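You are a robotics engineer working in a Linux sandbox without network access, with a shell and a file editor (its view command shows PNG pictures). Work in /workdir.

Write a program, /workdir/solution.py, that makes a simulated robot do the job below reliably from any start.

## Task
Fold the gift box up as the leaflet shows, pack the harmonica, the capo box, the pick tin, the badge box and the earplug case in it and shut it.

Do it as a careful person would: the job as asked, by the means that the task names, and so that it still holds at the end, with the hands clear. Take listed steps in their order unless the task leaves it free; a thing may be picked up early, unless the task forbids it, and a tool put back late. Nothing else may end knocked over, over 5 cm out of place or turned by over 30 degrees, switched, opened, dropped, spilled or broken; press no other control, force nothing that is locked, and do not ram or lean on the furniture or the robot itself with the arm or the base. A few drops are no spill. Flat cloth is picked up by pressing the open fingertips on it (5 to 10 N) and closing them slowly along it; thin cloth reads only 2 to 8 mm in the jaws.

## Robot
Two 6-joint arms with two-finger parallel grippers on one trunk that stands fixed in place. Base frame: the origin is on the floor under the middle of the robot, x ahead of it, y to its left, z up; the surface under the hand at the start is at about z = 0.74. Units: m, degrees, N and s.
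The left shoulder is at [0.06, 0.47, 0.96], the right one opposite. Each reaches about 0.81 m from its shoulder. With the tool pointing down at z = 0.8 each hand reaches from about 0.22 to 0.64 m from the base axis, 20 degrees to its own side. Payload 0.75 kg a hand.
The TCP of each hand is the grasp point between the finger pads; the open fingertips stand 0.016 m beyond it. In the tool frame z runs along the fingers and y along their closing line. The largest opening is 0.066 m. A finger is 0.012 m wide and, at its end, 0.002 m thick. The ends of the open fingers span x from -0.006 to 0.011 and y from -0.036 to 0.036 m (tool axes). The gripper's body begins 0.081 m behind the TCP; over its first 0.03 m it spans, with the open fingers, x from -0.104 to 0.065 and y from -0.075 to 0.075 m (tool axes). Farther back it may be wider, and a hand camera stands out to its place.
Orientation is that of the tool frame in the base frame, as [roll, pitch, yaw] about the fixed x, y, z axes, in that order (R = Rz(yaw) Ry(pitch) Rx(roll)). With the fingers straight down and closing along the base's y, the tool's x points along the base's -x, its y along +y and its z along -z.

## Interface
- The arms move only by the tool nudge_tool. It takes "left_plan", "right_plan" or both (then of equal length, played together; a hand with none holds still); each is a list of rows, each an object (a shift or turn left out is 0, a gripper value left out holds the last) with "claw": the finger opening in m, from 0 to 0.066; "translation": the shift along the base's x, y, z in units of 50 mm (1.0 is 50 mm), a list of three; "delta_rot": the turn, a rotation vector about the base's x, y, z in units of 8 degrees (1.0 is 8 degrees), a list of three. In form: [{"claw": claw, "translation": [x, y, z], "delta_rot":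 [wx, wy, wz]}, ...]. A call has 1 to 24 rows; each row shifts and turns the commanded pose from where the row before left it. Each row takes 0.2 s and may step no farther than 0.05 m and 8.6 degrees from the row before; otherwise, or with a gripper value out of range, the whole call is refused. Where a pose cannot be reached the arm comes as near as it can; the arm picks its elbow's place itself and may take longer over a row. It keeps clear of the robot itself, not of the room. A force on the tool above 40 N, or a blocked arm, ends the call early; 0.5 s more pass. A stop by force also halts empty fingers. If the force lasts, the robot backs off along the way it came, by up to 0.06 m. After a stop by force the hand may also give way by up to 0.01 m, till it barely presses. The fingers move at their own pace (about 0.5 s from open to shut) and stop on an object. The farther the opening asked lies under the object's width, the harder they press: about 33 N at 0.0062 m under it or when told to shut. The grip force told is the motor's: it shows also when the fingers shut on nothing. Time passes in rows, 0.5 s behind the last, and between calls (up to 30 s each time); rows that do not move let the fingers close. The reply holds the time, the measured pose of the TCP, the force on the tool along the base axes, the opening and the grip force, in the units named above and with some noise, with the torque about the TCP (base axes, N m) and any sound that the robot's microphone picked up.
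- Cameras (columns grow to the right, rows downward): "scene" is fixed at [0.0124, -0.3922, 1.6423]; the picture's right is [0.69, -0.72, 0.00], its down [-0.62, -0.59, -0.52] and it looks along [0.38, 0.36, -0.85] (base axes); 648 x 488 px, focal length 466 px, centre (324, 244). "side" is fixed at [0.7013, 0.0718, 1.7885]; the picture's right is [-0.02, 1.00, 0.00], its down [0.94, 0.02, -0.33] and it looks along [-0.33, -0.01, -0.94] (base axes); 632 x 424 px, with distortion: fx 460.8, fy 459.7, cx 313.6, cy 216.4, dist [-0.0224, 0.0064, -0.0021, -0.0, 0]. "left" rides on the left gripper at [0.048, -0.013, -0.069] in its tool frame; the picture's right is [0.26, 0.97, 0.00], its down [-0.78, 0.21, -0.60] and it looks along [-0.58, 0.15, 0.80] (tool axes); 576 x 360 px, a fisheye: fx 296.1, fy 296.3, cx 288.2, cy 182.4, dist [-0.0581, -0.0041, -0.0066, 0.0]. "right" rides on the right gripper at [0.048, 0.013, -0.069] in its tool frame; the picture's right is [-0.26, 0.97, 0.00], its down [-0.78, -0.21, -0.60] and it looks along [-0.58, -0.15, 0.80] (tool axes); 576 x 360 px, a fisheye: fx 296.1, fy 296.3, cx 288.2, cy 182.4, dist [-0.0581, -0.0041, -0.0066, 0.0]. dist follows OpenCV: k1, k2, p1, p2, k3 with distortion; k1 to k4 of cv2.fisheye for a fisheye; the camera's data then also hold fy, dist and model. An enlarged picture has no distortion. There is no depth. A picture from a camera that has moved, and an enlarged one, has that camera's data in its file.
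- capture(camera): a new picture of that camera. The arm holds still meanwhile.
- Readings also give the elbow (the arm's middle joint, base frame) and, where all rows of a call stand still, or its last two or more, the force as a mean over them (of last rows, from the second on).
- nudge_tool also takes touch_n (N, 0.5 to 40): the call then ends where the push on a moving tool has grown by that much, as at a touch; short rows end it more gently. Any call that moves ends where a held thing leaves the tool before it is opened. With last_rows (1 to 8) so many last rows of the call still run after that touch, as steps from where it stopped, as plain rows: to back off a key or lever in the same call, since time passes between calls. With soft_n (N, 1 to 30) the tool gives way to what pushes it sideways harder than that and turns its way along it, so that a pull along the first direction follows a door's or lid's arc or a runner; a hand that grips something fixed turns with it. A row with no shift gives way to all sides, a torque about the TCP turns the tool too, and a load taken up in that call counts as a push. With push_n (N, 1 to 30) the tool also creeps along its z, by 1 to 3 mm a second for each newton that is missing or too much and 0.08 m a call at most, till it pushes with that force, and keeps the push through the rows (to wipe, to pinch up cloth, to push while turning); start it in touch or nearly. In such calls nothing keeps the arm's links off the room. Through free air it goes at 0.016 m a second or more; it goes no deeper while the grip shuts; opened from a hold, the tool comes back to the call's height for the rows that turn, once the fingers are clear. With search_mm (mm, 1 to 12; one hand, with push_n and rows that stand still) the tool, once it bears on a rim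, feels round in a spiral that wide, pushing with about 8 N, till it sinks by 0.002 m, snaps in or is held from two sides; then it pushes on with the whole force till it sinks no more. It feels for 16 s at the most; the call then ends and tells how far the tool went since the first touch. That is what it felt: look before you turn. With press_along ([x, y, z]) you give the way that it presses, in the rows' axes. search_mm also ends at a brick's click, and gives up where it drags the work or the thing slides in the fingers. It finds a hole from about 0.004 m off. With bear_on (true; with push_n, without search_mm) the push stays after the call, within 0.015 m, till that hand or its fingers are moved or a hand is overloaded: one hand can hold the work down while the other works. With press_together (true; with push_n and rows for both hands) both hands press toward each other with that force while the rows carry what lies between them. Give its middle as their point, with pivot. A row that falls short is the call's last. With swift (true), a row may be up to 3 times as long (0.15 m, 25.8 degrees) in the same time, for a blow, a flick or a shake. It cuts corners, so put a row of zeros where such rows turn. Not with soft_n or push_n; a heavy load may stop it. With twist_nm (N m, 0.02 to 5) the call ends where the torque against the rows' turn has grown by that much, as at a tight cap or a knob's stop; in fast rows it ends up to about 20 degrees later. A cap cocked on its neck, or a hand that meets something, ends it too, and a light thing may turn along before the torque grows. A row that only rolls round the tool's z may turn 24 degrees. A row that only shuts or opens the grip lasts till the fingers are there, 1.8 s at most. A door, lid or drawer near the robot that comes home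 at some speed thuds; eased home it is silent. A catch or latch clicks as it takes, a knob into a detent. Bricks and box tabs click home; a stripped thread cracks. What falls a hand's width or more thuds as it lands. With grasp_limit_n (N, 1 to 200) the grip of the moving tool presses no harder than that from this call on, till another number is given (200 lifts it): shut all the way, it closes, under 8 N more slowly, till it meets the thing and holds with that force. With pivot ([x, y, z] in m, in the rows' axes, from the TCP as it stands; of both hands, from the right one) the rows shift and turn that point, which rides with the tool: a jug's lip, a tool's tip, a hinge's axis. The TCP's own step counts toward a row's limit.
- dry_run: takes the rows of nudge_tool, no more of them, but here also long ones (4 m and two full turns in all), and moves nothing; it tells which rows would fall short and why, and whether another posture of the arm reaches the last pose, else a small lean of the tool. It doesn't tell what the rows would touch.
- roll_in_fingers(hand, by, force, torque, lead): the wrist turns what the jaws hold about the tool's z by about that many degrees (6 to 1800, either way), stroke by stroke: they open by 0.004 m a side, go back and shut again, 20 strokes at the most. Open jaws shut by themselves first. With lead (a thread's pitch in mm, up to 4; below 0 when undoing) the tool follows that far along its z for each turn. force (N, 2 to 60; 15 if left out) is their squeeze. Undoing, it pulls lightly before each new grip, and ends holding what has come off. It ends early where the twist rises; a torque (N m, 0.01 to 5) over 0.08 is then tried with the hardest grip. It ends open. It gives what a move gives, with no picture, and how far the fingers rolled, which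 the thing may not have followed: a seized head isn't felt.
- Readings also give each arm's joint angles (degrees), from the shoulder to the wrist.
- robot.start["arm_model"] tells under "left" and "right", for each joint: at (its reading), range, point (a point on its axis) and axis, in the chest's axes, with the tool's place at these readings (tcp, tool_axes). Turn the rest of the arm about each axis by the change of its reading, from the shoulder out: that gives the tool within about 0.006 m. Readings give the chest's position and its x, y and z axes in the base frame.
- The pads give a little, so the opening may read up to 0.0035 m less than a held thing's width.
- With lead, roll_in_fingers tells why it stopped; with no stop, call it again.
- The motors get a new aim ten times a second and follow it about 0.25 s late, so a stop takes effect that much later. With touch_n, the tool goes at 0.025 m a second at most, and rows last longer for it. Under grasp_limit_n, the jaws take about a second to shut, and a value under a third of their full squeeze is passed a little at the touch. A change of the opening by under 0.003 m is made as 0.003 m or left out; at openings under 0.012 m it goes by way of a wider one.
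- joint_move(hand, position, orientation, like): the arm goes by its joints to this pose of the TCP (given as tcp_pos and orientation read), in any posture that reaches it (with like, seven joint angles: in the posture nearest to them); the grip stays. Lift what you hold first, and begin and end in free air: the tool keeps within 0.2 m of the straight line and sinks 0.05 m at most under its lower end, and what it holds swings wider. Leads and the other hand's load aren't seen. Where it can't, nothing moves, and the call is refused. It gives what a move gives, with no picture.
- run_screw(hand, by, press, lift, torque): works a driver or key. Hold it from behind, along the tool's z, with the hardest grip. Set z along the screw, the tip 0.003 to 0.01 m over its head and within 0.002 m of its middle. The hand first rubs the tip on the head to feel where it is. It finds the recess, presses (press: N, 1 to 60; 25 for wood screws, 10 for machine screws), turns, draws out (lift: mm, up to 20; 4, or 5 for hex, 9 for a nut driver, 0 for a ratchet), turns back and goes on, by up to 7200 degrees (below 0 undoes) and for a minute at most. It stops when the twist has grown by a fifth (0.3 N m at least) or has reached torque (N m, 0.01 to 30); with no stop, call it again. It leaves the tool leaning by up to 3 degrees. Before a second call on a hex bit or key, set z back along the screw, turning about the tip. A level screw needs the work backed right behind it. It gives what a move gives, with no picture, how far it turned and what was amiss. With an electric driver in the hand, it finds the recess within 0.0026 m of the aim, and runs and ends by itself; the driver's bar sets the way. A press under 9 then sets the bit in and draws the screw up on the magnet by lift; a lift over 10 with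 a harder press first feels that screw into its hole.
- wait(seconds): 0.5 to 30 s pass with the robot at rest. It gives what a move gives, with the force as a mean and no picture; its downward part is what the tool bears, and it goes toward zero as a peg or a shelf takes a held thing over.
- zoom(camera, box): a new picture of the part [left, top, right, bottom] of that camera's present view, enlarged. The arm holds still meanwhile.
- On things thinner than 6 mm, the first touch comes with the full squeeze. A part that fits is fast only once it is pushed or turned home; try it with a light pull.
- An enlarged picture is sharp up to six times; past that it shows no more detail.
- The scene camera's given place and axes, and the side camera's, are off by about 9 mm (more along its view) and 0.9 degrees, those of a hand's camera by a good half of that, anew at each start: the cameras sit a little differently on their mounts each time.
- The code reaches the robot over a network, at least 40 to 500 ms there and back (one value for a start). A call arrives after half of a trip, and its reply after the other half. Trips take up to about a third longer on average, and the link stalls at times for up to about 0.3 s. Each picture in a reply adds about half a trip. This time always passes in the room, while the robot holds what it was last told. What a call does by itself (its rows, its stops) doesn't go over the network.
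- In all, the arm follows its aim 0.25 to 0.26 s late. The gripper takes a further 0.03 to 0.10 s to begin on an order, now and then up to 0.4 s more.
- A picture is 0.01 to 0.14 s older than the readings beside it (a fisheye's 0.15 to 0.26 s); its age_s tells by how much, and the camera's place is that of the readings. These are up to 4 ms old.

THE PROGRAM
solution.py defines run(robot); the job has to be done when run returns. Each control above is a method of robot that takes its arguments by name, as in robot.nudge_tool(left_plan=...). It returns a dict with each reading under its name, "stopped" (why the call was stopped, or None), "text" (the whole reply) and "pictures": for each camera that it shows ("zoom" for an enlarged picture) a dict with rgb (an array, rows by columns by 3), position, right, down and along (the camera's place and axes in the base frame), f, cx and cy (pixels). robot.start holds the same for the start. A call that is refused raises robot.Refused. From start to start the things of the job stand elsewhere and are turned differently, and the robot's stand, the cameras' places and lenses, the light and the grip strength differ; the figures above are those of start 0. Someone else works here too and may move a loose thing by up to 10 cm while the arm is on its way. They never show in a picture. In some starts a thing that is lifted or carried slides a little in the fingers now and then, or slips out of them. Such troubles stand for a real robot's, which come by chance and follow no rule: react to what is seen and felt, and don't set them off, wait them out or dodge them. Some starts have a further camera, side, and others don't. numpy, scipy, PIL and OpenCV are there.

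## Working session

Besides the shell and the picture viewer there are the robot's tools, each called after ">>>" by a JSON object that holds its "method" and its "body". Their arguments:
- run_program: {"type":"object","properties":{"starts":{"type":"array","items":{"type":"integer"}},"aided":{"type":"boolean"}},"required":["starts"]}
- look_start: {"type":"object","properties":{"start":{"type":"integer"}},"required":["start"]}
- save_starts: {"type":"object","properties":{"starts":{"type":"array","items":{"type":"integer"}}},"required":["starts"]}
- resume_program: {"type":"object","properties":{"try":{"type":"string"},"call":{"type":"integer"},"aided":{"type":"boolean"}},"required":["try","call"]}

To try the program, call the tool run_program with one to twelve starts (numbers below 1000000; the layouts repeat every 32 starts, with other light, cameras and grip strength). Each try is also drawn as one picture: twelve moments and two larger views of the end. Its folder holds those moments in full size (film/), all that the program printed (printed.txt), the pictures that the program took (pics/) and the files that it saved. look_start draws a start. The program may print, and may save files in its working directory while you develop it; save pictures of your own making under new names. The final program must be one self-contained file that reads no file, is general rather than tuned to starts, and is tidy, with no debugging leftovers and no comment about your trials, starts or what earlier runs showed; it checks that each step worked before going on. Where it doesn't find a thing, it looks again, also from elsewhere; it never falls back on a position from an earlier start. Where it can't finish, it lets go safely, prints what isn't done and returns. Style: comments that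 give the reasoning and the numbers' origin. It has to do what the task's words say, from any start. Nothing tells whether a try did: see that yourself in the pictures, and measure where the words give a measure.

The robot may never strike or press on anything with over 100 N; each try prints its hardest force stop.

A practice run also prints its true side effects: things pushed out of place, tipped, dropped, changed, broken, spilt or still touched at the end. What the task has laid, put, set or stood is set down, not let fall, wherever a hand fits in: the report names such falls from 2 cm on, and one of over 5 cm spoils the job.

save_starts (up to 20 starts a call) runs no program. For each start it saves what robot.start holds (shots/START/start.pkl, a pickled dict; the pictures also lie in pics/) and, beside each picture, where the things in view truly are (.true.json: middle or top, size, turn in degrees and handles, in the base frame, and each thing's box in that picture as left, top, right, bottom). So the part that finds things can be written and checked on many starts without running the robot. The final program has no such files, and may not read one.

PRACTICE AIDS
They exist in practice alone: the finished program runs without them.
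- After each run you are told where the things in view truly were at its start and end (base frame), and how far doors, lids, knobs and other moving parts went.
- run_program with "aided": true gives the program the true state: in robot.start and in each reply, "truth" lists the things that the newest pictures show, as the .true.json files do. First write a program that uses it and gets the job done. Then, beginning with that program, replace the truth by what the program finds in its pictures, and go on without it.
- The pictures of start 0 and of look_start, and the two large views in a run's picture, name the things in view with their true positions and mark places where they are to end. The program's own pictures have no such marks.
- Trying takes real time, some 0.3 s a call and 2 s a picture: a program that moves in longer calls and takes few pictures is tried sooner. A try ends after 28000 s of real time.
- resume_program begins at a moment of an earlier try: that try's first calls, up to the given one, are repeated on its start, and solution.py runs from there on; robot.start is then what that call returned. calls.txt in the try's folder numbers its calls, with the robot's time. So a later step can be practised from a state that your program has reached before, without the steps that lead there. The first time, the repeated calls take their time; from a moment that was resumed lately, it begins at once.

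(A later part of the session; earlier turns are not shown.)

```bash
cd /workdir && cat src/c_blank.py src/d_things.py
```

```text
# ------------------------------------------------------------------------------------------------- the box's model

def mirrored(outline):
    return [(-x, y) for x, y in outline[::-1]]


def symmetric(outline):
    return outline + mirrored(outline)


# The flat blank as measured in enlarged pictures (mm). The card is 3 mm thick and bends about its middle layer.
# name: the panel that it hangs on, a point of its crease, the axis about which it folds up, its outline
CARD = 3
SIDE_WALL = [(96.5, -74), (149.6, -74), (149.6, 74), (96.5, 74)]
BACK_EAR = [(100, 73.3), (147.8, 73.3), (147.8, 113.6), (137.7, 133.3), (100, 133.3)]
FRONT_EAR = [(x, -y) for x, y in BACK_EAR[::-1]]
WING = [(91.8, 136.5), (94, 136.6), (101, 138.3), (110, 143.8), (119.3, 154), (128, 167.5), (137.2, 185.4),
        (137.2, 248.6), (91.8, 266.9)]
TAB = [(37.6, -191.3), (68.6, -191.3), (71.3, -188.2), (35, -188.2)]
PANELS = {
    'floor': (None, None, None, symmetric([(96.5, -76.5), (96.5, 76.5)])),
    'far side': ('floor', (96.5, 0), (0, -1), SIDE_WALL),
    'near side': ('floor', (-96.5, 0), (0, 1), mirrored(SIDE_WALL)),
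    'far front ear': ('far side', (0, -73.3), (-1, 0), FRONT_EAR),
    'near front ear': ('near side', (0, -73.3), (-1, 0), mirrored(FRONT_EAR)),
    'far back ear': ('far side', (0, 73.3), (1, 0), BACK_EAR),
    'near back ear': ('near side', (0, 73.3), (1, 0), mirrored(BACK_EAR)),
    'front': ('floor', (0, -76.5), (-1, 0), symmetric([(98.2, -131), (98.2, -76.5)])),
    'top': ('front', (0, -129.5), (-1, 0), symmetric([(94, -136.4), (94, -129.5)])),
    'inner': ('top', (0, -136.4), (-1, 0), symmetric([(90.7, -188.2), (94, -136.4)])),
    'far tab': ('inner', (0, 0), (1, 0), TAB),
    'near tab': ('inner', (0, 0), (1, 0), mirrored(TAB)),
    'back': ('floor', (0, 76.5), (1, 0), symmetric([(96.7, 76.5), (96.7, 130.3)])),
    'lid': ('back', (0, 129.6), (1, 0), symmetric([(93, 129.6), (93, 273.6)])),
    'far wing': ('lid', (91.8, 0), (0, -1), WING),
    'near wing': ('lid', (-91.8, 0), (0, 1), mirrored(WING)),
    'flap': ('lid', (0, 272.7), (1, 0), symmetric([(87.5, 272.7), (75.7, 318)])),
}
OUTLINES = {name: np.array(panel[3]) / 1e3 for name, panel in PANELS.items()}
NEAR, FAR = -1, 1
WHICH = {NEAR: 'near ', FAR: 'far '}


def prism(outline):
    """A panel's bounding planes (normal, offset), and points every 4 mm along its rim with their outward normals."""
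    edges = np.roll(outline, -1, 0) - outline
    lengths = np.linalg.norm(edges, axis=1)
    normals = np.c_[edges[:, 1], -edges[:, 0], 0 * lengths] / lengths[:, None]
    planes = np.r_[np.c_[normals, (normals[:, :2] * outline).sum(1)], [[0, 0, 1, CARD / 1e3], [0, 0, -1, 0]]]
    rim = [np.r_[corner + edge * t / length, 0, normal]
           for corner, edge, length, normal in zip(outline, edges, lengths, normals) if length > 0.006
           for t in np.linspace(0.002, length - 0.002, max(2, int(length / 0.004)))]
    return planes, np.array(rim)


PRISMS = {name: prism(outline) for name, outline in OUTLINES.items()}


class Box:
    """The box's pose T and the angle of each crease (0 is flat). T is a mirror image if the lid lies to the right."""

    def __init__(self, T=np.eye(4), angle=None):
        self.T, self.angle = T, {**dict.fromkeys(PANELS, 0.0), **(angle or {})}

    @staticmethod
    def lying(x, y, yaw):
        T = on_table(x, y, yaw)
        return Box(T @ np.diag([np.sign(T[0, 0]), 1, 1, 1]))

    def changed(self, shift=(0, 0, 0), angle=None):
        """The box slid by x and y (mm) and turned on the table, with some creases at other angles."""
        T = pose([shift[0] / 1e3, shift[1] / 1e3, 0]) @ about(self.T[:3, 3], UP * shift[2]) @ self.T
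        return Box(T, {**self.angle, **(angle or {})})

    def frames(self):
        """For each panel, the pose that takes its points in the flat blank to where they are now."""
        frames = {None: self.T}
        for name, (parent, point, axis, _) in PANELS.items():
            frames[name] = frames[parent]
            if self.angle[name]:
                frames[name] = frames[name] @ about(np.r_[point, CARD / 2] / 1e3, np.r_[axis, 0] * self.angle[name])
        del frames[None]
        return frames

    def place(self, panels, points):
        frames = np.array(list(self.frames().values()))[panels]
        return np.einsum('nij,nj->ni', frames[:, :3, :3], points) + frames[:, :3, 3]

    def outlines(self):
        return [apply(frame, np.c_[OUTLINES[name], 0 * OUTLINES[name][:, 0]]) for name, frame in self.frames().items()]

    def relief(self):
        """A map of how high the card reaches within 24 mm of each cell."""
        heights = np.zeros(CELLS.shape[:2], 'f')
        for name, frame in self.frames().items():
            rim = apply(frame, PRISMS[name][1][:, :3])
            points = np.concatenate(np.linspace(rim, rim.mean(0), 8))
            np.maximum.at(heights, cells(points), points[:, 2])
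        return cv2.dilate(heights, cv2.getStructuringElement(cv2.MORPH_ELLIPSE, (25, 25)))

    def clearance(self, points):
        """About how far the nearest of the points is from the card."""
        return min((apply(inverse(frame), points) @ PRISMS[name][0][:, :3].T - PRISMS[name][0][:, 3]).max(1).min()
                   for name, frame in self.frames().items())

    def covers(self, eye, rays):
        """Which of the rays from the eye meet the card."""
        met = np.zeros(len(rays), bool)
        for name, frame in self.frames().items():
            planes = PRISMS[name][0]
            normals = planes[:, :3] @ frame[:3, :3].T
            slope = rays @ normals.T + 1e-12
            distance = (planes[:, 3] - normals @ (eye - frame[:3, 3])) / slope
            met |= np.where(slope < 0, distance, 0).max(1) < np.where(slope > 0, distance, 9).min(1)
        return met

    def silhouette(self, picture, T):
        """Points of the silhouette as seen from T: their panel, place in the flat blank, pixel and outward normal."""
        parts = []
        for i, (name, frame) in enumerate(self.frames().items()):
            rim, eye = PRISMS[name][1], apply(inverse(frame), T[:3, 3])
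            edge_seen = ((eye - rim[:, :3]) * rim[:, 3:]).sum(1) > 0
            for z, outward, face_seen in ((CARD / 1e3, UP, eye[2] > CARD / 1e3), (0, -UP, eye[2] < 0)):
                flat, normal = np.split(rim[edge_seen != face_seen] + [0, 0, z, 0, 0, 0], 2, axis=1)
                parts.append((np.full(len(flat), i), flat, apply(frame, flat),
                              np.cross(UP, normal) @ frame[:3, :3].T, (normal + outward) @ frame[:3, :3].T))
        panels, flat, points, along, outward = map(np.concatenate, zip(*parts))
        pixels = picture.project(points, T)
        normals = edge_normals(picture.project(points + along * 1e-4, T) - pixels,
                               picture.project(points + outward * 1e-4, T) - pixels)
        ok = (pixels > 3).all(1) & (pixels < np.array(picture.rgb.shape[1::-1]) - 4).all(1)
        ok &= (points - T[:3, 3]) @ T[:3, 2] > 0.02
        for beyond in (1, 5):
            ok[ok] = ~self.covers(T[:3, 3], picture.rays(pixels[ok] + normals[ok] * beyond, T))
        return panels[ok], flat[ok], pixels[ok], normals[ok]

    def agreement(self, picture, T):
        """The pixels where card is both expected and seen, less those where it is expected and table is seen."""
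        if 'evidence' not in picture.colour:
            picture.colour['evidence'] = card_evidence(picture)[::2, ::2]
        mask = np.zeros(picture.colour['evidence'].shape, np.uint8)
        for name, frame in self.frames().items():
            for z in (0, CARD / 1e3):
                rim = apply(frame, PRISMS[name][1][:, :3] + UP * z)
                cv2.fillPoly(mask, [np.round(picture.project(rim, T) * 8).astype('i')], 1, shift=4)
        return float(picture.colour['evidence'][mask > 0].sum())


def card_evidence(picture):
    return (picture.colour['card'] * 1.0 - picture.colour['wood']).astype('f')


def edge_normals(along, outward):
    normals = along[:, ::-1] * [1, -1] / (np.linalg.norm(along, axis=1, keepdims=True) + 1e-12)
    return normals * np.sign((outward * normals).sum(1))[:, None]


def across(pixels, normals, reach):
    """Half-pixel steps along the normals, and the pixels there."""
    steps = np.arange(-reach, reach + 0.1, 0.5)
    return steps, pixels[:, None] + steps[:, None] * normals[:, None]


def strongest(rise, steps):
    """Where each row of brightness rises peaks, and whether the peak stands out of the grain (4 grey levels)."""
    k, rows = np.clip(rise.argmax(1), 1, rise.shape[1] - 2), np.arange(len(rise))
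    a, b, c = rise[rows, k - 1], rise[rows, k], rise[rows, k + 1]
    offset = steps[k] + np.clip((a - c) / np.minimum(a - 2 * b + c, -1e-6) / 4, -0.25, 0.25)
    return offset[:, None], (b >= a) & (b >= c) & (b > 4)


def card_edges(picture, pixels, normals, reach):
    """The nearby points where red card gives way to something light; the green channel shows that step best."""
    r, g, b = picture.smooth.transpose(2, 0, 1)
    steps, spots = across(pixels, normals, reach + 5)
    green = picture.sample(g, spots)
    red = picture.sample((g < 0.55 * r) & (b < 0.65 * r) & (r > 35) & ~picture.colour['orange'], spots) > 0.5
    light = picture.sample((g > 0.64 * r) & (g > 0.45 * np.percentile(g, 90)), spots) > 0.5
    rise = (green[:, 11:-9] - green[:, 9:-11]) * (red[:, :-20] | red[:, 4:-16]) * light[:, 16:-4]
    offset, ok = strongest(rise, steps[10:-10])
    return pixels + offset * normals, ok


def find_blank(pictures):
    """The flat blank's rough pose from all the pictures together, and the quality of the match (1 at best)."""
    total = sum(from_above(picture, card_evidence(picture)) for picture in pictures)
    seen = sum(from_above(picture, abs(card_evidence(picture))) for picture in pictures)
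    evidence, outlines = (total / (seen + 0.1)).astype('f'), list(OUTLINES.values())
    yaw = best_match(evidence, outlines, range(0, 360, 6), rim=12)[3]
    quality, *place = best_match(evidence, outlines, yaw + np.arange(-4, 5), rim=12)
    return Box.lying(*place), quality


def fit_box(box, picture, names, anchor, within=0):
    """Slides the box and turns the named creases till the model lies on the picture. The first search goes by the red
    area, from anywhere `within` so many mm, the second by its edges. Gives the box and the share of them that fit."""
    def changed(start, x):
        # Two angles of a panel can give the same outline. At rest only the ears are ever bent back, and no crease
        # stays far past square.
        return start.changed(x[:3], {name: np.clip(start.angle[name] + d, -70 if 'ear' in name.split() else -2, 102)
                                     for name, d in zip(names, x[3:])})

    def coarse(x):  # the penalty keeps what the picture does not show at its expected value
        return changed(box, x).agreement(picture, picture.T) - 2 * (abs(x) * ([1, 1, 2] + [0.3] * len(names))).sum()

    guesses = [np.r_[shift, np.zeros(1 + len(names))] for shift in product(range(-within, within + 1, 30), repeat=2)]
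    start = changed(box, climb(coarse, max(guesses, key=coarse), [12, 12, 4] + [24] * len(names))[0])

    def eye(x):
        return picture.T @ pose(x[-6:-3] / 1e3, turn(x[-3:]))

    def misfit(x):
        e = ((picture.project(changed(start, x).place(panels, flat), eye(x)) - found) * normals).sum(1)
        e /= max(reach / 6, 0.7)
        return np.r_[np.sign(e) * np.sqrt(np.log1p(e * e)), x / spread]

    # The calibrated camera may still be out by some 0.7 mm and 0.25 degrees.
    spread = np.r_[8, 8, 3, [12] * len(names), [0.7] * 3, [0.25] * 3]
    x = np.zeros(len(spread))
    for reach in (16, 10, 6, 3):
        panels, flat, pixels, normals = changed(start, x).silhouette(picture, eye(x))
        found, ok = card_edges(picture, pixels, normals, reach) if len(pixels) else (pixels, np.zeros(0, bool))
        if ok.sum() < 25:
            return box, 0.0
        panels, flat, found, normals = panels[ok], flat[ok], found[ok], normals[ok]
        result = least_squares(misfit, x, xtol=1e-4, ftol=1e-4, x_scale=spread)
        x = result.x
    # What the fit blamed on the camera holds for the fingers too, so the box is told as it lies from them.
    slip = apply(picture.T @ inverse(eye(x)), anchor) - anchor
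    return changed(start, x).changed([*slip[:2] * 1e3, 0]), (abs(result.fun[:-len(x)]) < 1.25).mean()


# ------------------------------------------------------------------------------------------------------- calibration

def camera_from_blank(picture, box):
    """The camera's pose as the flat blank's outline tells it, the point that it was turned about and the covariance."""
    hub = apply(picture.T, [0, 0, 0.1])

    def eye(x):
        return pose(x[:3]) @ about(hub, x[3:]) @ picture.T

    def misfit(x):
        return np.r_[((picture.project(points, eye(x)) - found) * normals).sum(1) / max(reach / 6, 0.5),
                     x[:3] / 0.03, x[3:] / 7]

    x = np.zeros(6)
    x[[0, 1, 5]] = climb(lambda v: box.agreement(picture, eye(np.r_[v[:2], 0, 0, 0, v[2]])) - 500 * abs(v[:2]).sum(),
                         np.zeros(3), [0.016, 0.016, 3])[0]
    for reach in (40, 28, 16, 8, 4, 3):
        panels, flat, pixels, normals = box.silhouette(picture, eye(x))
        found, ok = card_edges(picture, pixels, normals, reach) if len(pixels) else (pixels, np.zeros(0, bool))
        if ok.sum() < 50:
            return None
        points, found, normals = box.place(panels, flat)[ok], found[ok], normals[ok]
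        result = least_squares(misfit, x, loss='cauchy', x_scale=[1e-3] * 3 + [0.3] * 3, xtol=1e-4)
        x = result.x
    if (abs(result.fun[:-6]) < 1.4).mean() < 0.8:
        return None
    return eye(x), hub, np.linalg.inv(result.jac.T @ result.jac)


def camera_from_fingers(pictures, gap, guess):
    """The camera's pose as seen from the fingertips, from the outline of the dark fingers in the pictures' mean."""
    points, along, inside = [], [], []
    for side in (1, -1):
        for a, b, count in (((1, 1, 1), (1, 25, 1), 16), ((0, 0, 1), (0, 0, -1), 12), ((0, 1, -1), (0, 30, -1), 16)):
            a, b = (finger_point(side, outer, back, gap * 1e3 - 0.4, edge) / 1e3 for outer, back, edge in (a, b))
            points += list(np.linspace(a, b, count) if count == 16 else np.linspace(a, b, count + 2)[1:-1])
            along += [(b - a) * 0.01] * count
            inside += [[0, side * (gap / 2 + 0.003), -0.012]] * count
    points, picture = np.array(points), pictures[0]
    bright = np.mean([p.smooth[..., 0] for p in pictures], 0)

    def eye(x):
        return pose(x[:3]) @ about(guess[:3, 3], x[3:]) @ guess

    def misfit(x):  # the camera is told better in angle than in place, so the angle is kept stiff at first
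        return np.r_[((picture.project(points, eye(x)) - found) * normals).sum(1)[ok] / max(reach / 6, 0.5),
                     x[:3] / 0.01, x[3:] / (0.5 if reach < 10 else 0.05)]

    x = np.zeros(6)
    for reach in (35, 25, 15, 8, 4, 3):
        pixels = picture.project(points, eye(x))
        normals = edge_normals(picture.project(points + along, eye(x)) - pixels,
                               pixels - picture.project(inside, eye(x)))
        steps, spots = across(pixels, normals, reach + 1)
        profile = picture.sample(bright, spots)
        offset, ok = strongest(profile[:, 2:] - profile[:, :-2], steps[1:-1])
        found = pixels + offset * normals
        result = least_squares(misfit, x, loss='cauchy', x_scale=[1e-3] * 3 + [0.3] * 3)
        x = result.x
    return eye(x), (abs(result.fun[:-6]) < 1.5).sum() / len(points)


def calibrate(shots, box, mounts):
    """Finds the blank's pose, the joints' zero errors and the cameras' mounts that explain all the shots at once.
    A shot is the hand, its joint readings and what camera_from_blank gave; `mounts` are the mounts as told."""
    def unpack(x):
        T = pose(UP * x[2] / 1e3) @ box.changed(x[[0, 1, 3]]).T
        return T, {hand: (np.r_[v[:5], 0], pose(v[5:8] / 1e3) @ mounts[hand] @ pose(R=turn(v[8:])))
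                   for hand, v in zip(mounts, x[4:].reshape(-1, 11))}

    def misfit(x):
        T, arms = unpack(x)
        rows = []
        for (hand, q, camera, hub, _), weight in zip(shots, weights):
            error = box.T @ inverse(T) @ forward(hand, q + arms[hand][0]) @ arms[hand][1] @ inverse(camera)
            rows += list(weight @ np.r_[apply(error, hub) - hub, turn_vector(error[:3, :3])])
        return np.r_[rows, x / spread] / 2

    # Play in the joints adds some 0.5 mm and 0.12 degrees to each shot's own uncertainty.
    weights = [np.linalg.cholesky(np.linalg.inv(shot[4] + np.diag([0.0005] * 3 + [0.12] * 3) ** 2)).T for shot in shots]
    spread = np.r_[20, 20, 1, 3, np.tile([3] * 5 + [12] * 3 + [3] * 3, len(mounts))]
    return unpack(least_squares(misfit, np.zeros(len(spread)), loss='soft_l1').x)


# ----------------------------------------------------------------------------------------------- the things to pack

# name: length, width and height in mm; the colours that it shows; those of its print and glare, which decide nothing
THINGS = {
    'harmonica': ((102, 27, 20), ('pale', 'brass'), ('yellow',)),
    'capo box': ((82, 36, 20), ('green',), ('pale',)),
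    'pick tin': ((56, 40, 18), ('yellow',), ('pale', 'brass')),
    'badge box': ((72, 34, 18), ('blue',), ('pale',)),
    'earplug case': ((42, 42, 20), ('orange',), ('pale', 'brass')),
}


class Thing:
    """One of the things, lying at x, y with its length along yaw. The size (mm) tells which face is down."""

    def __init__(self, name, x, y, yaw, size=None, floor=0.0):
        self.name, self.size, self.floor = name, np.array(THINGS[name][0] if size is None else size), floor
        self.T = pose(UP * floor) @ on_table(x, y, yaw)
        self.xy, self.yaw = np.array([x, y]), yaw
        self.round = name == 'earplug case' and self.size[0] == self.size[1]

    def moved(self, x, y, yaw):
        return Thing(self.name, x, y, yaw, self.size, self.floor)

    def footprint(self, margin=0):
        """Its outline in its own axes."""
        corners = np.array(cos_sin(np.arange(0, 360, 20))).T if self.round else [(1, 1), (-1, 1), (-1, -1), (1, -1)]
        return np.array(corners) * (self.size[:2] / 2 + margin) / 1e3

    def corners(self, margin=0):
        outline = self.footprint(margin)
        return apply(self.T, [[x, y, z] for z in (0, self.size[2] / 1e3) for x, y in outline])

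    def outline(self, margin=0):
        return self.corners(margin)[:len(self.footprint())]

    def clearance(self, points):
        (x, y, z), (length, width, height) = abs(apply(inverse(self.T), points)).T, self.size / 1e3
        beyond = [np.hypot(x, y) - length / 2] if self.round else [x - length / 2, y - width / 2]
        return np.max([*beyond, z - height], 0).min()


def likeness(picture, name):
    """+1 where the picture has the thing's colours, -1 where it has others, 0 where it is dark (fingers, print)."""
    _, own, neutral = THINGS[name]
    colour = picture.colour
    layer = np.where(sum(colour[c] for c in ('wood', 'card', 'green', 'blue', 'yellow', 'orange', 'pale')), -1.0, 0.0)
    layer[sum(colour[c] for c in neutral) > 0] = 0
    layer[sum(colour[c] for c in own) > 0] = 1
    # Pale patches far longer than any of the things are the leaflet, the floor or a wall.
    count, patches, stats, _ = cv2.connectedComponentsWithStats(
        cv2.morphologyEx(colour['pale'].astype(np.uint8), cv2.MORPH_OPEN, np.ones((3, 3), np.uint8)))
    for i in 1 + np.flatnonzero(stats[1:count, cv2.CC_STAT_AREA] > 150):
        rays = picture.rays(np.argwhere(patches == i)[::7, ::-1])
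        spots = rays[:, :2] * (picture.T[2, 3] - TABLE - 0.02) / np.maximum(-rays[:, 2:], 0.1)
        if np.ptp(spots, axis=0).max() > 0.16:
            layer[patches == i] = -1
    return layer.astype('f')


def fit_thing(picture, thing, layer):
    """Slides and turns the thing till its silhouette covers its colours; also gives how well it does (1 at best)."""
    def silhouette(x, margin=0):
        hull = cv2.convexHull(picture.project(thing.moved(*x).corners(margin)).astype('f'))
        return cv2.fillConvexPoly(np.zeros(layer.shape, np.uint8), np.round(hull * 16).astype('i'), 1, shift=4)

    def score(x):
        inside = silhouette(x)
        return cv2.mean(layer, inside)[0] - cv2.mean(layer, silhouette(x, 7) - inside)[0]

    x, best = climb(score, [*thing.xy, thing.yaw], [0.006, 0.006, 8])
    pixels = picture.project(thing.moved(*x).corners())
    whole = (pixels > 0).all() and (pixels < layer.shape[::-1]).all()
    return thing.moved(*x), best / 2 * whole


def find_thing(picture, name, region, floor=0.0, tumbled=False):
    """The best match for a thing within a region of the table's map, and its quality. A thing that has fallen may
    lie on its side."""
    length, width, height = THINGS[name][0]
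    layer = likeness(picture, name)
    fits = []
    for size in [(length, width, height), (length, height, width)][:1 + tumbled]:
        thing = Thing(name, 0, 0, 0, size, floor)
        evidence = np.where(region, from_above(picture, layer, floor + size[2] / 2e3), -1).astype('f')
        _, *x = best_match(evidence, [thing.footprint(2)], [0] if thing.round else range(0, 180, 12), rim=4)
        fits.append(fit_thing(picture, thing.moved(*x), layer))
    return max(fits, key=lambda fit: fit[1])
```

```bash
cd /workdir && cat dev/hook.py; cat dev/mock2.py; cat mk.sh
```

```text
# ================================================================================================ development hook
import pickle, io, sys, traceback
np.set_printoptions(precision=1, suppress=True, linewidth=200)
RESUME = None
QUIET = False


class Spy:
    def __init__(s, robot):
        s.robot, s.start, s.Refused, s.n, s.truth, s.log, s.said = robot, robot.start, robot.Refused, 0, {}, [], {}
        s.note(robot.start)

    def note(s, r):
        for t in r.get('truth', []):
            s.truth[t['name']] = dict(t, n=s.n)

    def __getattr__(s, name):
        def call(**kw):
            r = getattr(s.robot, name)(**kw)
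            s.n += 1
            s.note(r)
            odd = [l[:330 if 'reach' in l else 60] for l in r['text'].split('\n') if l and not l.startswith(('left_', 'right_', 'time', 'chest', 'taken', 'left joints', 'right joints')) and 'times; it has' not in l and 'stops so far' not in l]
            if odd:
                print(s.n, '!!', odd)
            f, stack = sys._getframe(1), []
            while f:
                if f.f_code.co_name not in ('call', 'play', 'move', 'wrapped', '<lambda>', 'attempt'):
                    stack.append(f'{f.f_code.co_name}:{f.f_lineno}')
                if f.f_code.co_name == 'run': break
                f = f.f_back
            s.log.append(dict(n=s.n, name=name, stack=stack[:-1], time=r.get('time'), text=odd, truth=r.get('truth'), F={h: r.get(h + '_contact_force') for h in SIDE}))
            return r
        return call


def dump(job):
    class P(pickle.Pickler):
        def persistent_id(s, o):
            if o is job.robot: return 'robot'
            if isinstance(o, type) and globals().get(o.__name__) is o and o.__name__ in ('Job', 'Arm', 'Box', 'Thing'): return o.__name__
    f = io.BytesIO(); P(f).dump((job, job.robot.n, job.robot.truth)); import zlib; return zlib.compress(f.getvalue(), 1)


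def load(data, spy):
    import zlib
    class U(pickle.Unpickler):
        def persistent_load(s, o): return spy if o == 'robot' else globals()[o]
    job, spy.n, spy.truth = U(io.BytesIO(zlib.decompress(data))).load()
    return job


def true_angles(spy, fresh=True):
    swap = {'left': 'near', 'right': 'far'}
    if abs(spy.truth.get('gift box', {}).get('yaw', 0)) > 90: swap = {'left': 'far', 'right': 'near'}
    out = {}
    for n, t in spy.truth.items():
        if 'now' in t and (t['n'] == spy.n or not fresh):
            w = [swap.get(x, x) for x in n[9:].split() if x != 'wall']
            out[' '.join(x for x in w if x != 'lid' or len(w) == 1)] = t['now']
    return out


def spy_on():
    call0, fit0, find0 = Rig.call, fit_box, find_thing

    def call(self, name, **kw):
        try:
            return call0(self, name, **kw)
        finally:
            L = self.robot.log
            if L and 'arms' not in L[-1] and getattr(self, 'box', None):
                L[-1]['arms'] = {h: dict(at=self.local(a.now()[:3, 3]), err=(a.now() - a.goal())[:3, 3] * 1e3, gap=a.gap, force=a.force, q=a.q, T=a.now(), cam=forward(h, a.q + a.zero) @ a.camera) for h, a in self.arms.items()}
                L[-1]['box'] = (self.box.T, dict(self.box.angle)); L[-1]['hands'] = [k[:-5] for k in kw if k.endswith('_plan')]; L[-1]['angles'] = true_angles(self.robot)
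    Rig.call = call

    def fit(box, picture, names, anchor, within=0):
        b, share = fit0(box, picture, names, anchor, within); t = SPY.truth.get('gift box'); A = true_angles(SPY, False)
        off = '' if not t else f"off {(b.T[:2, 3] - t['centre'][:2]) * 1e3} {(heading(b.T[:, 1]) - 90 - t['yaw'] + 180) % 360 - 180:.1f}"
        SPY.log[-1]['fit'] = f"fit {share:.2f} moved {(b.T - box.T)[:2, 3] * 1e3} {off} " + ' '.join(f"{n}:{b.angle[n]:.0f}" + (f'({A[n]:.0f})' if n in A else '') for n in names)
        if share <= 0.6: print(SPY.n, SPY.log[-1]['fit'])
        return b, share

    def find(picture, name, *a, **k):
        thing, q = find0(picture, name, *a, **k); t = SPY.truth.get(name)
        off = '' if not t else f"off {(thing.xy - t['centre'][:2]) * 1e3} {(thing.yaw - t['yaw'] + 90) % 180 - 90:.0f}"
        SPY.log[-1]['fit'] = SPY.log[-1].get('fit', '') + f" | {name} {q:.2f} " + (f"{thing.xy * 1e3} {off}" if q > 0.3 else '')
        return thing, q
    globals().update(fit_box=fit, find_thing=find)


def run(robot):
    global SPY
    SPY = spy = Spy(robot); spy_on(); states = {}
    if RESUME:
        saved = pickle.load(open(f'/workdir/runs/{RESUME[0]}/states.pkl', 'rb')); first = RESUME[1]
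        job = load(saved[first][1], spy)
        if type(robot).__name__ == 'Mock': robot.adopt(job)
    else:
        job, first = Job(spy), 0
    if type(robot).__name__ == 'Mock': robot.job = job
    try:
        for i, (what, step) in enumerate(job.steps()):
            if first <= i < (RESUME[2] if RESUME and len(RESUME) > 2 else globals().get('LAST', 99)):
                states[i] = (spy.n, dump(job)); QUIET or print(f'[{i}@{spy.n}]', end=' ')
                step()
        states[i + 1] = (spy.n, dump(job))
        print('DONE', spy.n)
    except Trouble as e:
        print('TROUBLE', what, spy.n, e)
    except Exception:
        print(traceback.format_exc()[-900:])
    finally:
        pickle.dump(states, open('states.pkl', 'wb')); pickle.dump(spy.log, open('log.pkl', 'wb'))
"""Kinematic stand-in: python3 dev/mock2.py START... (runs solution.py with vision patched out)"""
import sys,pickle,json,glob,os,numpy as np
exec(open('/workdir/dev/geom.py').read()+open('/workdir/dev/kin.py').read()+open('/workdir/dev/shape.py').read())
SAG=np.array([0,0.17,0.08,0.9,0.5,0]); PLAY=np.array([0.21,1.1,0.54,0.12,0.37,0.26])
EDGE=[254,270,218,256,182,162,262,228,262,208,260,198,208,264,266,224,282,258,210,204,218,262,202,215,252,280,274,156,278,202,252,274]
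FAST=os.environ.get('FAST')
def frames():
    f=sys._getframe(1)
    while f: yield f; f=f.f_back
def local(fn,var):
    return next((f.f_locals.get(var) for f in frames() if f.f_code.co_name==fn),None)
class Mock:
    class Refused(Exception): pass
    def __init__(s,n):
        s.start=pickle.load(open(f'/workdir/shots/{n}/start.pkl','rb')); s.T=T={}
        for f in glob.glob(f'/workdir/shots/{n}/pics/*.true.json'):
            for t in json.load(open(f))['things']: T[t['name']]=t
        s.q={};s.cmd={};s.s={};s.gap={};s.t=0;s.n=0;s.pics=0;s.low=[];s.worst={}
        for h in ('left','right'):
            q=np.delete(s.start[h+'_joint angles'],2); s.q[h]=q; s.s[h]=q-SAG*gravity(h,q); s.cmd[h]=fk(h,s.s[h]); s.gap[h]=0.066
    def adopt(s,job):
        for h,a in job.arms.items(): s.gap[h]=a.gap/1e3; s.cmd[h]=a.command; s.q[h]=a.q; s.s[h]=a.q-SAG*gravity(h,a.q)
    def reply(s,text=''):
        s.n+=1; r={'stopped':None,'text':text,'pictures':{},'time':s.t}
        for h,q in s.q.items():
            T=fk(h,q); r.update({h+'_tcp_pos':T[:3,3].tolist(),h+'_orientation':Rot.from_matrix(T[:3,:3]).as_euler('xyz',degrees=True).tolist(),h+'_joint angles':np.insert(q,2,0).tolist(),h+'_finger_gap':s.gap[h],h+'_contact_force':[0,0,0]})
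        return r
    def grip(s,w,names):
        if 'claw' in names and 'strokes' in names and w<0.045:
            a=s.job.box.angle[local('strokes','name')]; return (local('strokes','width')+5 if a<8 else 45 if a<20 or local('strokes','slightly') else 20)/1e3
        if 'claw' in names and w==0:
            if 'carry' in names and 'go' not in names: return local('carry','width')/1e3-0.001
            if 'go' not in names: return 0.003
        if 'roll' in names and w==0.006: return 0.009
        return w
    def nudge_tool(s,left_plan=None,right_plan=None,**kw):
        names=[f.f_code.co_name for f in frames()]; job=s.job
        where='/'.join([n for n in names if n not in ('call','play','move','line','attempt','action','nudge_tool','<lambda>','frames','run','<module>','<listcomp>','main')][::-1][:3])
        for i in range(len(left_plan or right_plan)):
          for h,P in (('left',left_plan),('right',right_plan)):
            for row in (P or [])[i:i+1]:
                t=np.array(row.get('translation',[0,0,0]))*0.05; w=np.array(row.get('delta_rot',[0,0,0]))*8
                assert np.linalg.norm(t)<=0.05 and np.linalg.norm(w)<=8.6 and len(P)<=24
                C=s.cmd[h]=pose(s.cmd[h][:3,3]+t,rv(w)@s.cmd[h][:3,:3]); qc=ik(h,C,s.q[h])
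                assert qc is not None, 'mock: out of reach '+where
                s.s[h]=np.clip(s.s[h],qc-PLAY,qc+PLAY); s.q[h]=s.s[h]+SAG*gravity(h,s.q[h])
                if 'claw' in row: s.gap[h]=s.grip(row['claw'],names)
                P=np.concatenate([v[0] for k,v in arm_parts(h,s.q[h],s.gap[h]).items()]); P=P[P[:,2]<0.768]
                if len(P) and not {'bring','drag'}&set(names): s.low.append(job.local(P)[::3,:2])
          found={}
          Q={h:job.arms[h].aim if job.arms[h].force.any() and not P_ else q for (h,q),P_ in zip(s.q.items(),(left_plan,right_plan))}
          if not FAST: found={k:v*1e3 for k,v in {**clearances(Q,s.gap),**s.boxgaps(Q)}.items() if v<(0.03 if k[0]=='L' else 0.008)}
          for h,q in s.q.items():
              if abs(q[4])<12: found[h+' q5']=abs(q[4])
              r=np.linalg.norm(fk(h,q,True)[2][4]-SH[h])
              if r>0.565: found[h+' r']=-r*1e3
          for k,v in found.items(): d=s.worst.setdefault(where,{}); d[k]=min(d.get(k,99),round(v))
        s.t+=0.5+0.2*len(left_plan or right_plan); return s.reply('heard: click, click' if 'press_home' in names and 'claw' in names and not job.clicks else '')
    def boxgaps(s,Q):
        G=s.G; out={}
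        if not s.job.box: return out
        parts={h:arm_parts(h,Q[h],s.gap[h]) for h in s.q}
        for n,F in s.job.box.frames().items():
            P=G['PRISMS'][n][0]
            if abs(F[2,2])>0.999 and F[2,3]<0.745: continue
            for h in s.q:
                for a,(A,r) in parts[h].items():
                    if a not in ('finger','upper'): out[f'{h[0]}{a}-{n}']=(app(inv(F),A)@P[:,:3].T-P[:,3]).max(1).min()-r
        return out
    def wait(s,seconds): s.t+=seconds; return s.reply()
    def capture(s,camera): s.n+=1; s.pics+=1; return {'text':'','stopped':None,'pictures':{camera:s.start['pictures'][camera]}}
def main(n):
    m=Mock(n); G={}; exec(compile(open('/workdir/solution.py').read(),'solution.py','exec'),G); m.G=G; Job=G['Job']; t=m.T['gift box']
    def calib(self):
        self.box=G['Box'].lying(*t['centre'][:2],t['yaw']); self.park(*self.arms.values()); self.wood[:]=(G['CELLS'][...,0]>EDGE[n]/1e3)&(abs(G['CELLS'][...,1])<0.59)&(G['CELLS'][...,0]<0.72); self.wood[(G["CELLS"][...,0]>0.62)&(abs(G["CELLS"][...,1])<0.27)]=-1
    def spot(self,picture,name,xy,radius,**k):
        if name not in self.things:
            i=m.T.get(name,{'centre':[0.5,0.45],'yaw':0})
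            if np.linalg.norm(xy-i['centre'][:2])>radius: return False
            self.things[name]=G['Thing'](name,*i['centre'][:2],i['yaw'])
        return True
    def locate(self,arm,*names,**k): self.wait(0.5); m.pics+=1; self.box.angle['lid']+=3*(self.box.angle['lid']==88); return True
    def view(self,arm):
        self.wait(0.5); m.pics+=1; return PIC
    PIC=G['Picture'](m.start['pictures']['left']); PIC.colour['wood'][:]=False
    Job.note_table=lambda *a:0; Job.calibrate_arms=calib; Job.spot=spot; Job.locate=locate; Job.view=view; G['QUIET']=True
    plan0,pull0=Job.plan,Job.pull
    def plan(self,arm,thing,places):
        r=plan0(self,arm,thing,places)
        if places: print(f'{thing.name[:4]}{">box" if len(places)==3 else ""}:{r[0]:.0f}',end=' ')
        return r
    Job.plan=plan; Job.pull=lambda *a:(print('PULL',end=' '),pull0(*a))
    os.chdir('/workdir/tmp'); print(n,end=' '); G['run'](m); print('   calls',m.n,'pics',m.pics,'time',round(m.t))
    for k,v in m.worst.items():
        if not FAST or min(v.values())<-580: print('    ',k,v)
    if m.low: np.save('low.npy',np.concatenate(m.low))
if __name__=='__main__':
    for n in sys.argv[1:]: main(int(n))
#!/bin/bash
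# mk.sh final | mk.sh [python line appended after the hook]
cd /workdir
python3 - "$@" <<'PY'
import sys,glob
s='\n\n\n'.join(open(f).read().strip('\n') for f in sorted(glob.glob('src/*.py')))+'\n'
if sys.argv[1:]!=['final']: s+=open('dev/hook.py').read()+'\n'.join(sys.argv[1:])+'\n'
open('solution.py','w').write(s)
PY
```

```bash
cd /workdir && sed -n 1,245p src/f_folds.py; sed -n 320,410p src/f_folds.py
```

```text
# ----------------------------------------------------------------------------------------------------------- folding

# The way the front wall rolls over: the angles of its three creases, and how far down the inner wall the finger is.
ROLL = [(50, 8, 55, 28), (64, 12, 61, 29), (74, 15, 66, 31), (80, 20, 72, 33), (83, 26, 82, 34), (84, 33, 93, 36),
        (85, 42, 106, 39), (86, 52, 118, 42), (88, 60, 119, 42)]
YIELDS, KEEPS = 14, 0.66  # a crease that is held bent keeps this share of its bend beyond 14 degrees


class Folder(Bench):
    """The single folds."""

    def on_panel(self, name, flat, angles):
        """Where a point of the flat blank (mm) lies at these crease angles, and the panel's axes there."""
        frame = Box(angle=angles).frames()[name]
        return apply(frame, np.divide(flat, 1e3)) * 1e3, frame[:3, :3]

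    def bent(self, arm, y, name, least, also=()):
        self.look(arm, y, name, *also)
        return self.box.angle[name] >= least

    def crease(self, arm, name, pin, out, width, top, tilt=0, slightly=False):
        """Raises a panel that lies flat, `out` from the pin. One fingertip pins the card just inside the crease. The
        other slides in over the table to the panel's edge and lifts it as the hand leans. After each stroke the panel
        stays higher (about 11, 28 and 58 degrees), till the finger gets under it and the jaws nearly close on it."""
        pin, out = pin + UP * 2.5, np.array(out)
        spread, stance, least = min(width + 13, OPEN), np.zeros(2), 28 if slightly else 45
        # How high the outer tip is set over the table (mm): it has to catch the 3 mm edge, but if it bears on the table
        # the pin slips. The joints' play decides between the two, so the tries vary it.
        hovers = cycle((0.2, -0.1, 0.6, -0.4, 1))

        def at(lean, gap, height=0):
            (c, s), (upright, aside) = cos_sin(lean), cos_sin(tilt)
            along = (out * s - UP * c) * upright + (0, aside, 0)
            x = np.cross(out * c + UP * s, along)
            return self.tips(pin + UP * (height + 5 * abs(aside)), along, x * np.sign(x @ top), -out, gap)

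        def lean_to(gap, *leans, **more):
            """Turns about the pinning fingertip; each lean comes with its degrees a row. Opening jaws keep pace."""
            stages = [stance.copy()]
            for lean, step in leans:
                count = int(max(abs(stages[-1] - (lean, gap)) / (step, 10))) + 1
                stages += list(np.linspace(stages[-1], (lean, gap), count + 1)[1:])
            claw = [opening for _, opening in stages[:-2]] + [gap] if gap == spread > stance[1] else None
            stance[:] = lean, gap
            arm.contact = apply(inverse(at(*stance)), self.point(pin))
            self.line(arm, *(at(*stage) for stage in stages[1:]), step=1, angle=90, claw=claw, **more)

        def heights():
            """Of the pin and of the outer tip as read, in mm."""
            T = arm.now()
            return T[2, 3] * 1e3 + np.array([-1, 1]) * T[2, 1] * np.sign(T[:3, 1] @ self.vector(out)) * spread / 2

        def land():
            self.go(arm, at(1, spread, 28), spread)
            self.locate(arm)
            self.line(arm, at(1, spread, 7), step=0.006, free=True)
            arm.contact = apply(inverse(arm.goal()), self.point(pin))
            self.line(arm, at(1, spread), step=0.004)
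            self.push(arm, 15)
            stance[:] = 1, spread
            if self.box.angle[name] < 8:
                # The hand's lean is known only to a degree, so each tip feels for its own level.
                card = heights()[0]
                lean_to(spread, (-6.5, 2), force=-8 * UP)  # the lean itself adds the other 7 N
                drop = card - heights()[1] - next(hovers)
                for _ in range(3):
                    wrong = np.degrees((drop + np.diff(heights())[0]) / spread)
                    if abs(wrong) > 0.2:
                        lean_to(spread, (stance[0] - wrong, 1), force=-15 * UP)

        def strokes():
            for _ in range(5):
                flat = self.box.angle[name] < 8
                self.claw(arm, width - 13 if flat or slightly else 0, limit=8)  # more than 8 N would buckle the panel
                lean_to(arm.gap, (stance[0], 1))
                if arm.gap > 6:
                    lean_to(arm.gap, *([(18, 1.5), (29, 2)] if flat else [(18, 3), (42 if slightly else 45, 3)]))
                if arm.gap < (width - 10 if flat else 1.2):
                    return  # the finger has slipped over the edge
                self.box.angle[name] = 11 if flat else 58 if arm.gap < 25 else self.box.angle[name] + 5
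                if arm.gap < 30:
                    lean_to(arm.gap, (10, 5), force=-3 * UP)
                else:  # jaws that went on closing would draw the eased pin into the crease
                    self.move(arm, [arm.aim] * 2, claw=arm.gap + 3, force=-3 * UP)
                lean_to(spread, (1, 5))
                if self.box.angle[name] >= least:
                    return
                self.push(arm, 15, rows=2)

        def action():
            land()
            strokes()
            self.line(arm, pose(UP * 0.008) @ arm.goal(), step=0.003, force=np.zeros(3))
            self.rise(arm, 0.07)

        def raised():  # seen from aside, a flat panel and a steep one look much alike, so what was felt has a say
            felt = self.box.angle[name]
            self.look(arm, np.clip(pin[1] - 70 if arm is self.front else pin[1] + 20, -150, 240), name)
            if abs(self.box.angle[name] - felt) > 28:
                self.box.angle[name] = felt
            return self.box.angle[name] >= least

        self.attempt(f'raise the {name}', arm, action, raised, tries=9)

    def overbend(self, arm, name, hinge, out, width, along, top, rest, lead=22, also=()):
        """Lays a raised panel over inward with one open fingertip and keeps it there, so that it springs back to the
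        angle `rest`. Card gives way slowly, so the hand runs ahead of it by `lead` degrees at most, some 12 N."""
        out, radius, most = np.array(out), width - 8, YIELDS + rest / KEEPS

        def at(angle, off=0):
            c, s = cos_sin(angle)
            place = hinge + out * (radius * c + 1.5 * s + off) + UP * (1.5 + radius * s - 1.5 * c)
            return self.tips(place, along, top, out, OPEN)

        def reached():
            tip = self.local(arm.now()[:3, 3]) + out * OPEN / 2 - hinge
            return heading((tip @ out, tip[2] - 1.5)) + np.degrees(1.5 / radius)

        def action():
            nonlocal most
            aim = min(most - 8, 140)  # beyond 140 degrees a side's ears rub on the card
            self.go(arm, at(min(self.box.angle[name], 90) - 5, 20), OPEN)
            self.settle(arm)
            self.line(arm, *map(at, np.linspace(90, aim, 6)), step=0.008)
            for _ in range(9):
                if reached() > most - 2:
                    break
                aim = min(aim + most - reached(), max(aim, reached() + lead), 178)
                self.line(arm, at(aim), step=0.003)
                self.wait(4)
            self.wait(18)
            most = reached()
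            self.line(arm, *map(at, np.linspace(aim, rest, 5)[1:]), at(rest, 16), step=0.012)
            self.rise(arm)
            self.box.angle[name] = rest

        def stands():
            nonlocal most, lead
            done = self.bent(arm, -130 if arm is self.front else 240, name, rest - 6, also)
            most, lead = min(most + (rest - self.box.angle[name]) / KEEPS, 168), lead + 2
            return done

        self.attempt(f'stand the {name} up', arm, action, stands)

    def front_ear(self, side):
        """Grips an ear low down and swings it round its crease, far enough for it to stay across the front."""
        arm, name = self.front, WHICH[side] + 'front ear'

        def at(angle):
            place, axes = self.on_panel(name, (117 * side, -121, 1.5), {WHICH[side] + 'side': 88, name: angle})
            along = self.outward(arm, place, 12)
            return self.tips(place, along - axes[:, 2] * (along @ axes[:, 2]), side * axes[:, 1])

        def action():
            start = np.clip(self.box.angle[name], -15, 70)
            self.go(arm, at(start), OPEN)
            self.claw(arm, 0)
            if arm.gap < 1:
                raise Trouble('the ear is not between the fingers')
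            self.line(arm, *map(at, np.arange(145, start, -7)[::-1]), angle=8)
            self.wait(8)
            self.line(arm, *map(at, np.linspace(145, 105, 4)), step=0.02)
            self.line(arm, *map(at, (95, 85, 78)), step=0.02, claw=12)
            self.claw(arm, 30)
            self.rise(arm, 0.06)
            self.box.angle[name] = 84

        self.attempt(f'fold the {name} in', arm, action, lambda: self.bent(arm, -130, name, 68, also=['inner']))

    def lift_front(self):
        """Bends the front wall up by the inner wall's edge. A crease is stiffest the first time, so a mere push on the
        inner wall would only curl that further."""
        arm, inner = self.front, self.box.angle['inner']

        def at(front, back=0):
            c, s = cos_sin(np.clip(90 - front - inner, 12, 45))
            place = self.on_panel('inner', (0, -175, 1.5), {'front': front, 'inner': inner})[0]
            return self.tips(place + back * np.array([0, -s, c]), (0, s, -c), AWAY)

        start = self.box.angle['front']
        self.go(arm, at(start, 24), 30)
        self.line(arm, at(start), step=0.008, free=True)
        self.claw(arm, 0, limit=25)
        if arm.gap < 1:
            raise Trouble('the inner wall is not between the fingers')
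        self.line(arm, *map(at, np.linspace(start, 62, 20)[1:]))
        self.wait(8)
        self.line(arm, *map(at, np.linspace(62, 32, 6)[1:]))
        self.claw(arm, 30)
        self.line(arm, at(32, 35))
        self.box.angle.update(front=34, inner=inner - 4)

    def roll(self):
        """Rolls the front wall over the ears. One finger curls the inner wall over while the other backs the front
        wall, till the two walls are pinched together."""
        arm, self.clicks = self.front, 0

        def face(front, top, inner, down):
            angles = {'front': front, 'top': top, 'inner': inner}
            if front + top + inner >= 70:
                return self.on_panel('inner', (0, -136.4 - down, 0), angles)[0]
            c, s = cos_sin(70)  # a wall that still lies low rests with its edge on the leaning finger
            return self.on_panel('inner', (0, -188.4, 0), angles)[0] - (52 - down) * np.array([0, -c, s])

        def at(place, lean, gap):
            c, s = cos_sin(lean)
            return self.tips(place, (0, s, -c), AWAY, (0, c, s), gap)

        def follow(stages):
            goals, openings = [], []
            for stage in stages:
                place = face(*stage)
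                lean = np.clip(heading((place[1] + 81, place[2] - 30)), 0, 45)
                backing = -81 - 2 * max(80 - stage[0], 0) - 3 * (lean > 10) if lean > 0 else -79
                openings.append(min((place[1] - backing) / cos_sin(lean)[0], OPEN))
                goals.append(at(place, lean, openings[-1]))
            try:
                self.line(arm, *goals, step=1, angle=90, claw=openings[:1] + openings[:-1])  # the fingers lead the arm
            except Trouble as trouble:
                if 'held thing left' not in str(trouble):  # the card only slid along a finger
                    raise

        names = 'front', 'top', 'inner'
        now = (*(self.box.angle[name] for name in names), 28)
        stages = [now] + [stage for stage in ROLL if sum(stage[:3]) > sum(now[:3])]
        c, s = cos_sin(sum(now[:3]))
        self.go(arm, at(face(*now) + 26 * np.array([0, -s, max(-c, 0)]), 45, OPEN), OPEN)
        self.line(arm, at(face(*now) + 5 * np.array([0, -s, max(-c, 0)]), 45, OPEN), step=0.008, free=True)
        for stage, following in zip(stages, stages[1:]):
            for name, angle in zip(names, following):  # where it springs back to unless the tabs catch
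                self.box.angle[name] = max(self.box.angle[name], KEEPS * (angle - YIELDS))
            follow(np.linspace(stage, following, 9 if stage is now else 5)[1:])
        self.line(arm, self.tips((0, -73, 16), DOWN, AWAY), claw=6)
        for _ in range(3):
            if arm.gap < 14:
                break
            # The tabs are caught on the floor. A pinch low down has more leverage, and a slight lift frees them.
            self.claw(arm, arm.gap + 5)
            self.line(arm, self.tips((0, -73, 6), DOWN, AWAY), step=0.004)
            self.claw(arm, 0)
            self.line(arm, self.tips((0, -73, 20), DOWN, AWAY), step=0.003)
        if not 6 < arm.gap < 14:
            raise Trouble('the two walls are not pinched together')

    def press_home(self):
            raise Trouble('the wing is not between the fingers')
        self.line(arm, *map(at, np.linspace(start, 54, 12)[1:]))
        self.wait(8)
        self.line(arm, *map(at, np.linspace(54, 30, 6)[1:]))
        self.claw(arm, 30)
        self.line(arm, at(30, 45))
        self.box.angle['back'] = 24

    def on_lid(self, back, lid, up, off=0):
        """The shut fingertips on the lid's outer face, `up` mm from its crease."""
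        lean = np.interp(back + lid, [25, 55, 90, 180], [50, 62, 62, 38])
        (c, s), corner = cos_sin(lean), 5 * abs(cos_sin(back + lid + lean - 90)[0])
        place = self.on_panel('lid', (0, 129.6 + up, -corner - off), {'back': back, 'lid': lid})[0]
        return self.tips(place, (0, -s, -c), (0, -c, s))

    def look_at_lid(self):
        self.park(self.rear)
        self.look(self.front, -100, 'back', 'lid')

    def get_behind_lid(self):
        first = self.on_lid(self.box.angle['back'], self.box.angle['lid'], 125, 28)
        self.go(self.rear, pose(self.vector((0, 0.05, 0))) @ first, 0, height=0.2)
        self.line(self.rear, first, step=0.02, free=True)

    def raise_back(self):
        """Stands the back wall up. The fingers slide down the lid meanwhile, so that its own crease stays open."""
        self.get_behind_lid()
        for stage in ((38, 5, 125, 10), (50, 10, 105), (65, 8, 65), (80, 5, 30), (90, 5, 12, -3)):
            if stage[0] > self.box.angle['back']:
                self.line(self.rear, self.on_lid(*stage), step=0.015)
        self.wait(10)
        self.line(self.rear, *(self.on_lid(*stage) for stage in ((80, 5, 30), (65, 5, 55), (50, 5, 80, 5),
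                                                                 (45, 5, 80, 25), (45, 5, 125, 40))), step=0.02)
        self.line(self.rear, pose(self.vector((0, 0.05, 0))) @ self.rear.goal())
        self.box.angle['back'] = 50

    def close_lid(self):
        """The rear hand swings the lid over. The flap would land on the front wall, so the front hand's fingers stand
        there as a shoehorn. From then on the rear hand goes only straight down, since it would drag the light box."""
        front, rear, bias = self.front, self.rear, 0

        def horn(y, z):
            c, s = cos_sin(25)
            return self.tips((0, y - 2, z), (0, s, -c), AWAY)

        def lower(angle):
            nonlocal bias  # the lid's push and the joints' friction keep the hand a few millimetres high
            (c, s), (run, rise) = cos_sin(50), cos_sin(angle)
            goal = self.tips((0, -32, 57.6 + (108.5 * run + 1.5) / rise), (0, -s, -c), (0, -c, s))
            for _ in range(2):
                self.line(rear, pose(UP * bias) @ goal, step=0.006)
                high = rear.now()[2, 3] - goal[2, 3]
                if high < 0.002 or bias - high < -0.015:
                    break
                bias -= high

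        self.hold(front, (0, -73, 54), (0, 1, -1), 12)
        self.get_behind_lid()
        back, lid = self.box.angle['back'] - 5, self.box.angle['lid'] + 5
        self.box.angle.update(back=85, lid=55)  # about where the lid comes to rest if it is let go early
        self.line(rear, *(self.on_lid(angle, lid, 85) for angle in np.r_[back:90:8, 90]))
        self.line(rear, *(self.on_lid(90, angle, 85) for angle in np.r_[min(lid + 5, 50):53:6, 57]))
        self.line(rear, self.on_lid(90, 55, 128), step=0.01)
        lower(58)
        self.rise(front, 0.002)
        self.line(front, self.tips((0, -120, 70), (0, 1, -1), AWAY))
        lower(66)
        self.move(front, front.swing(horn(-115, 82)), free=True)
        for y, z in ((-85, 72), (-70, 63), (-61, 61)):
            self.line(front, horn(y, z), step=0.005)
        for angle, y in ((71, -62), (76, -64), (79, -66)):
            lower(angle)
            self.line(front, horn(y, 61))
        self.line(front, horn(-130, 85), step=0.012)
        lower(85)
        self.wait(10)
        self.box.angle.update(back=87, lid=88, flap=90)
        self.rise(rear, 0.06)
        self.park(rear)

    def press_seam(self, newtons):
        """One fingertip on the lid and one on the front wall press the lid flush and no farther."""
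        arm = self.front
        self.go(arm, self.tips((0, -61, 72), DOWN, AWAY), 24)
        self.line(arm, self.tips((0, -61, 56), DOWN, AWAY), step=0.003)
        arm.contact = np.zeros(3)
        self.push(arm, newtons)
        self.wait(25)
        self.rise(arm)
```

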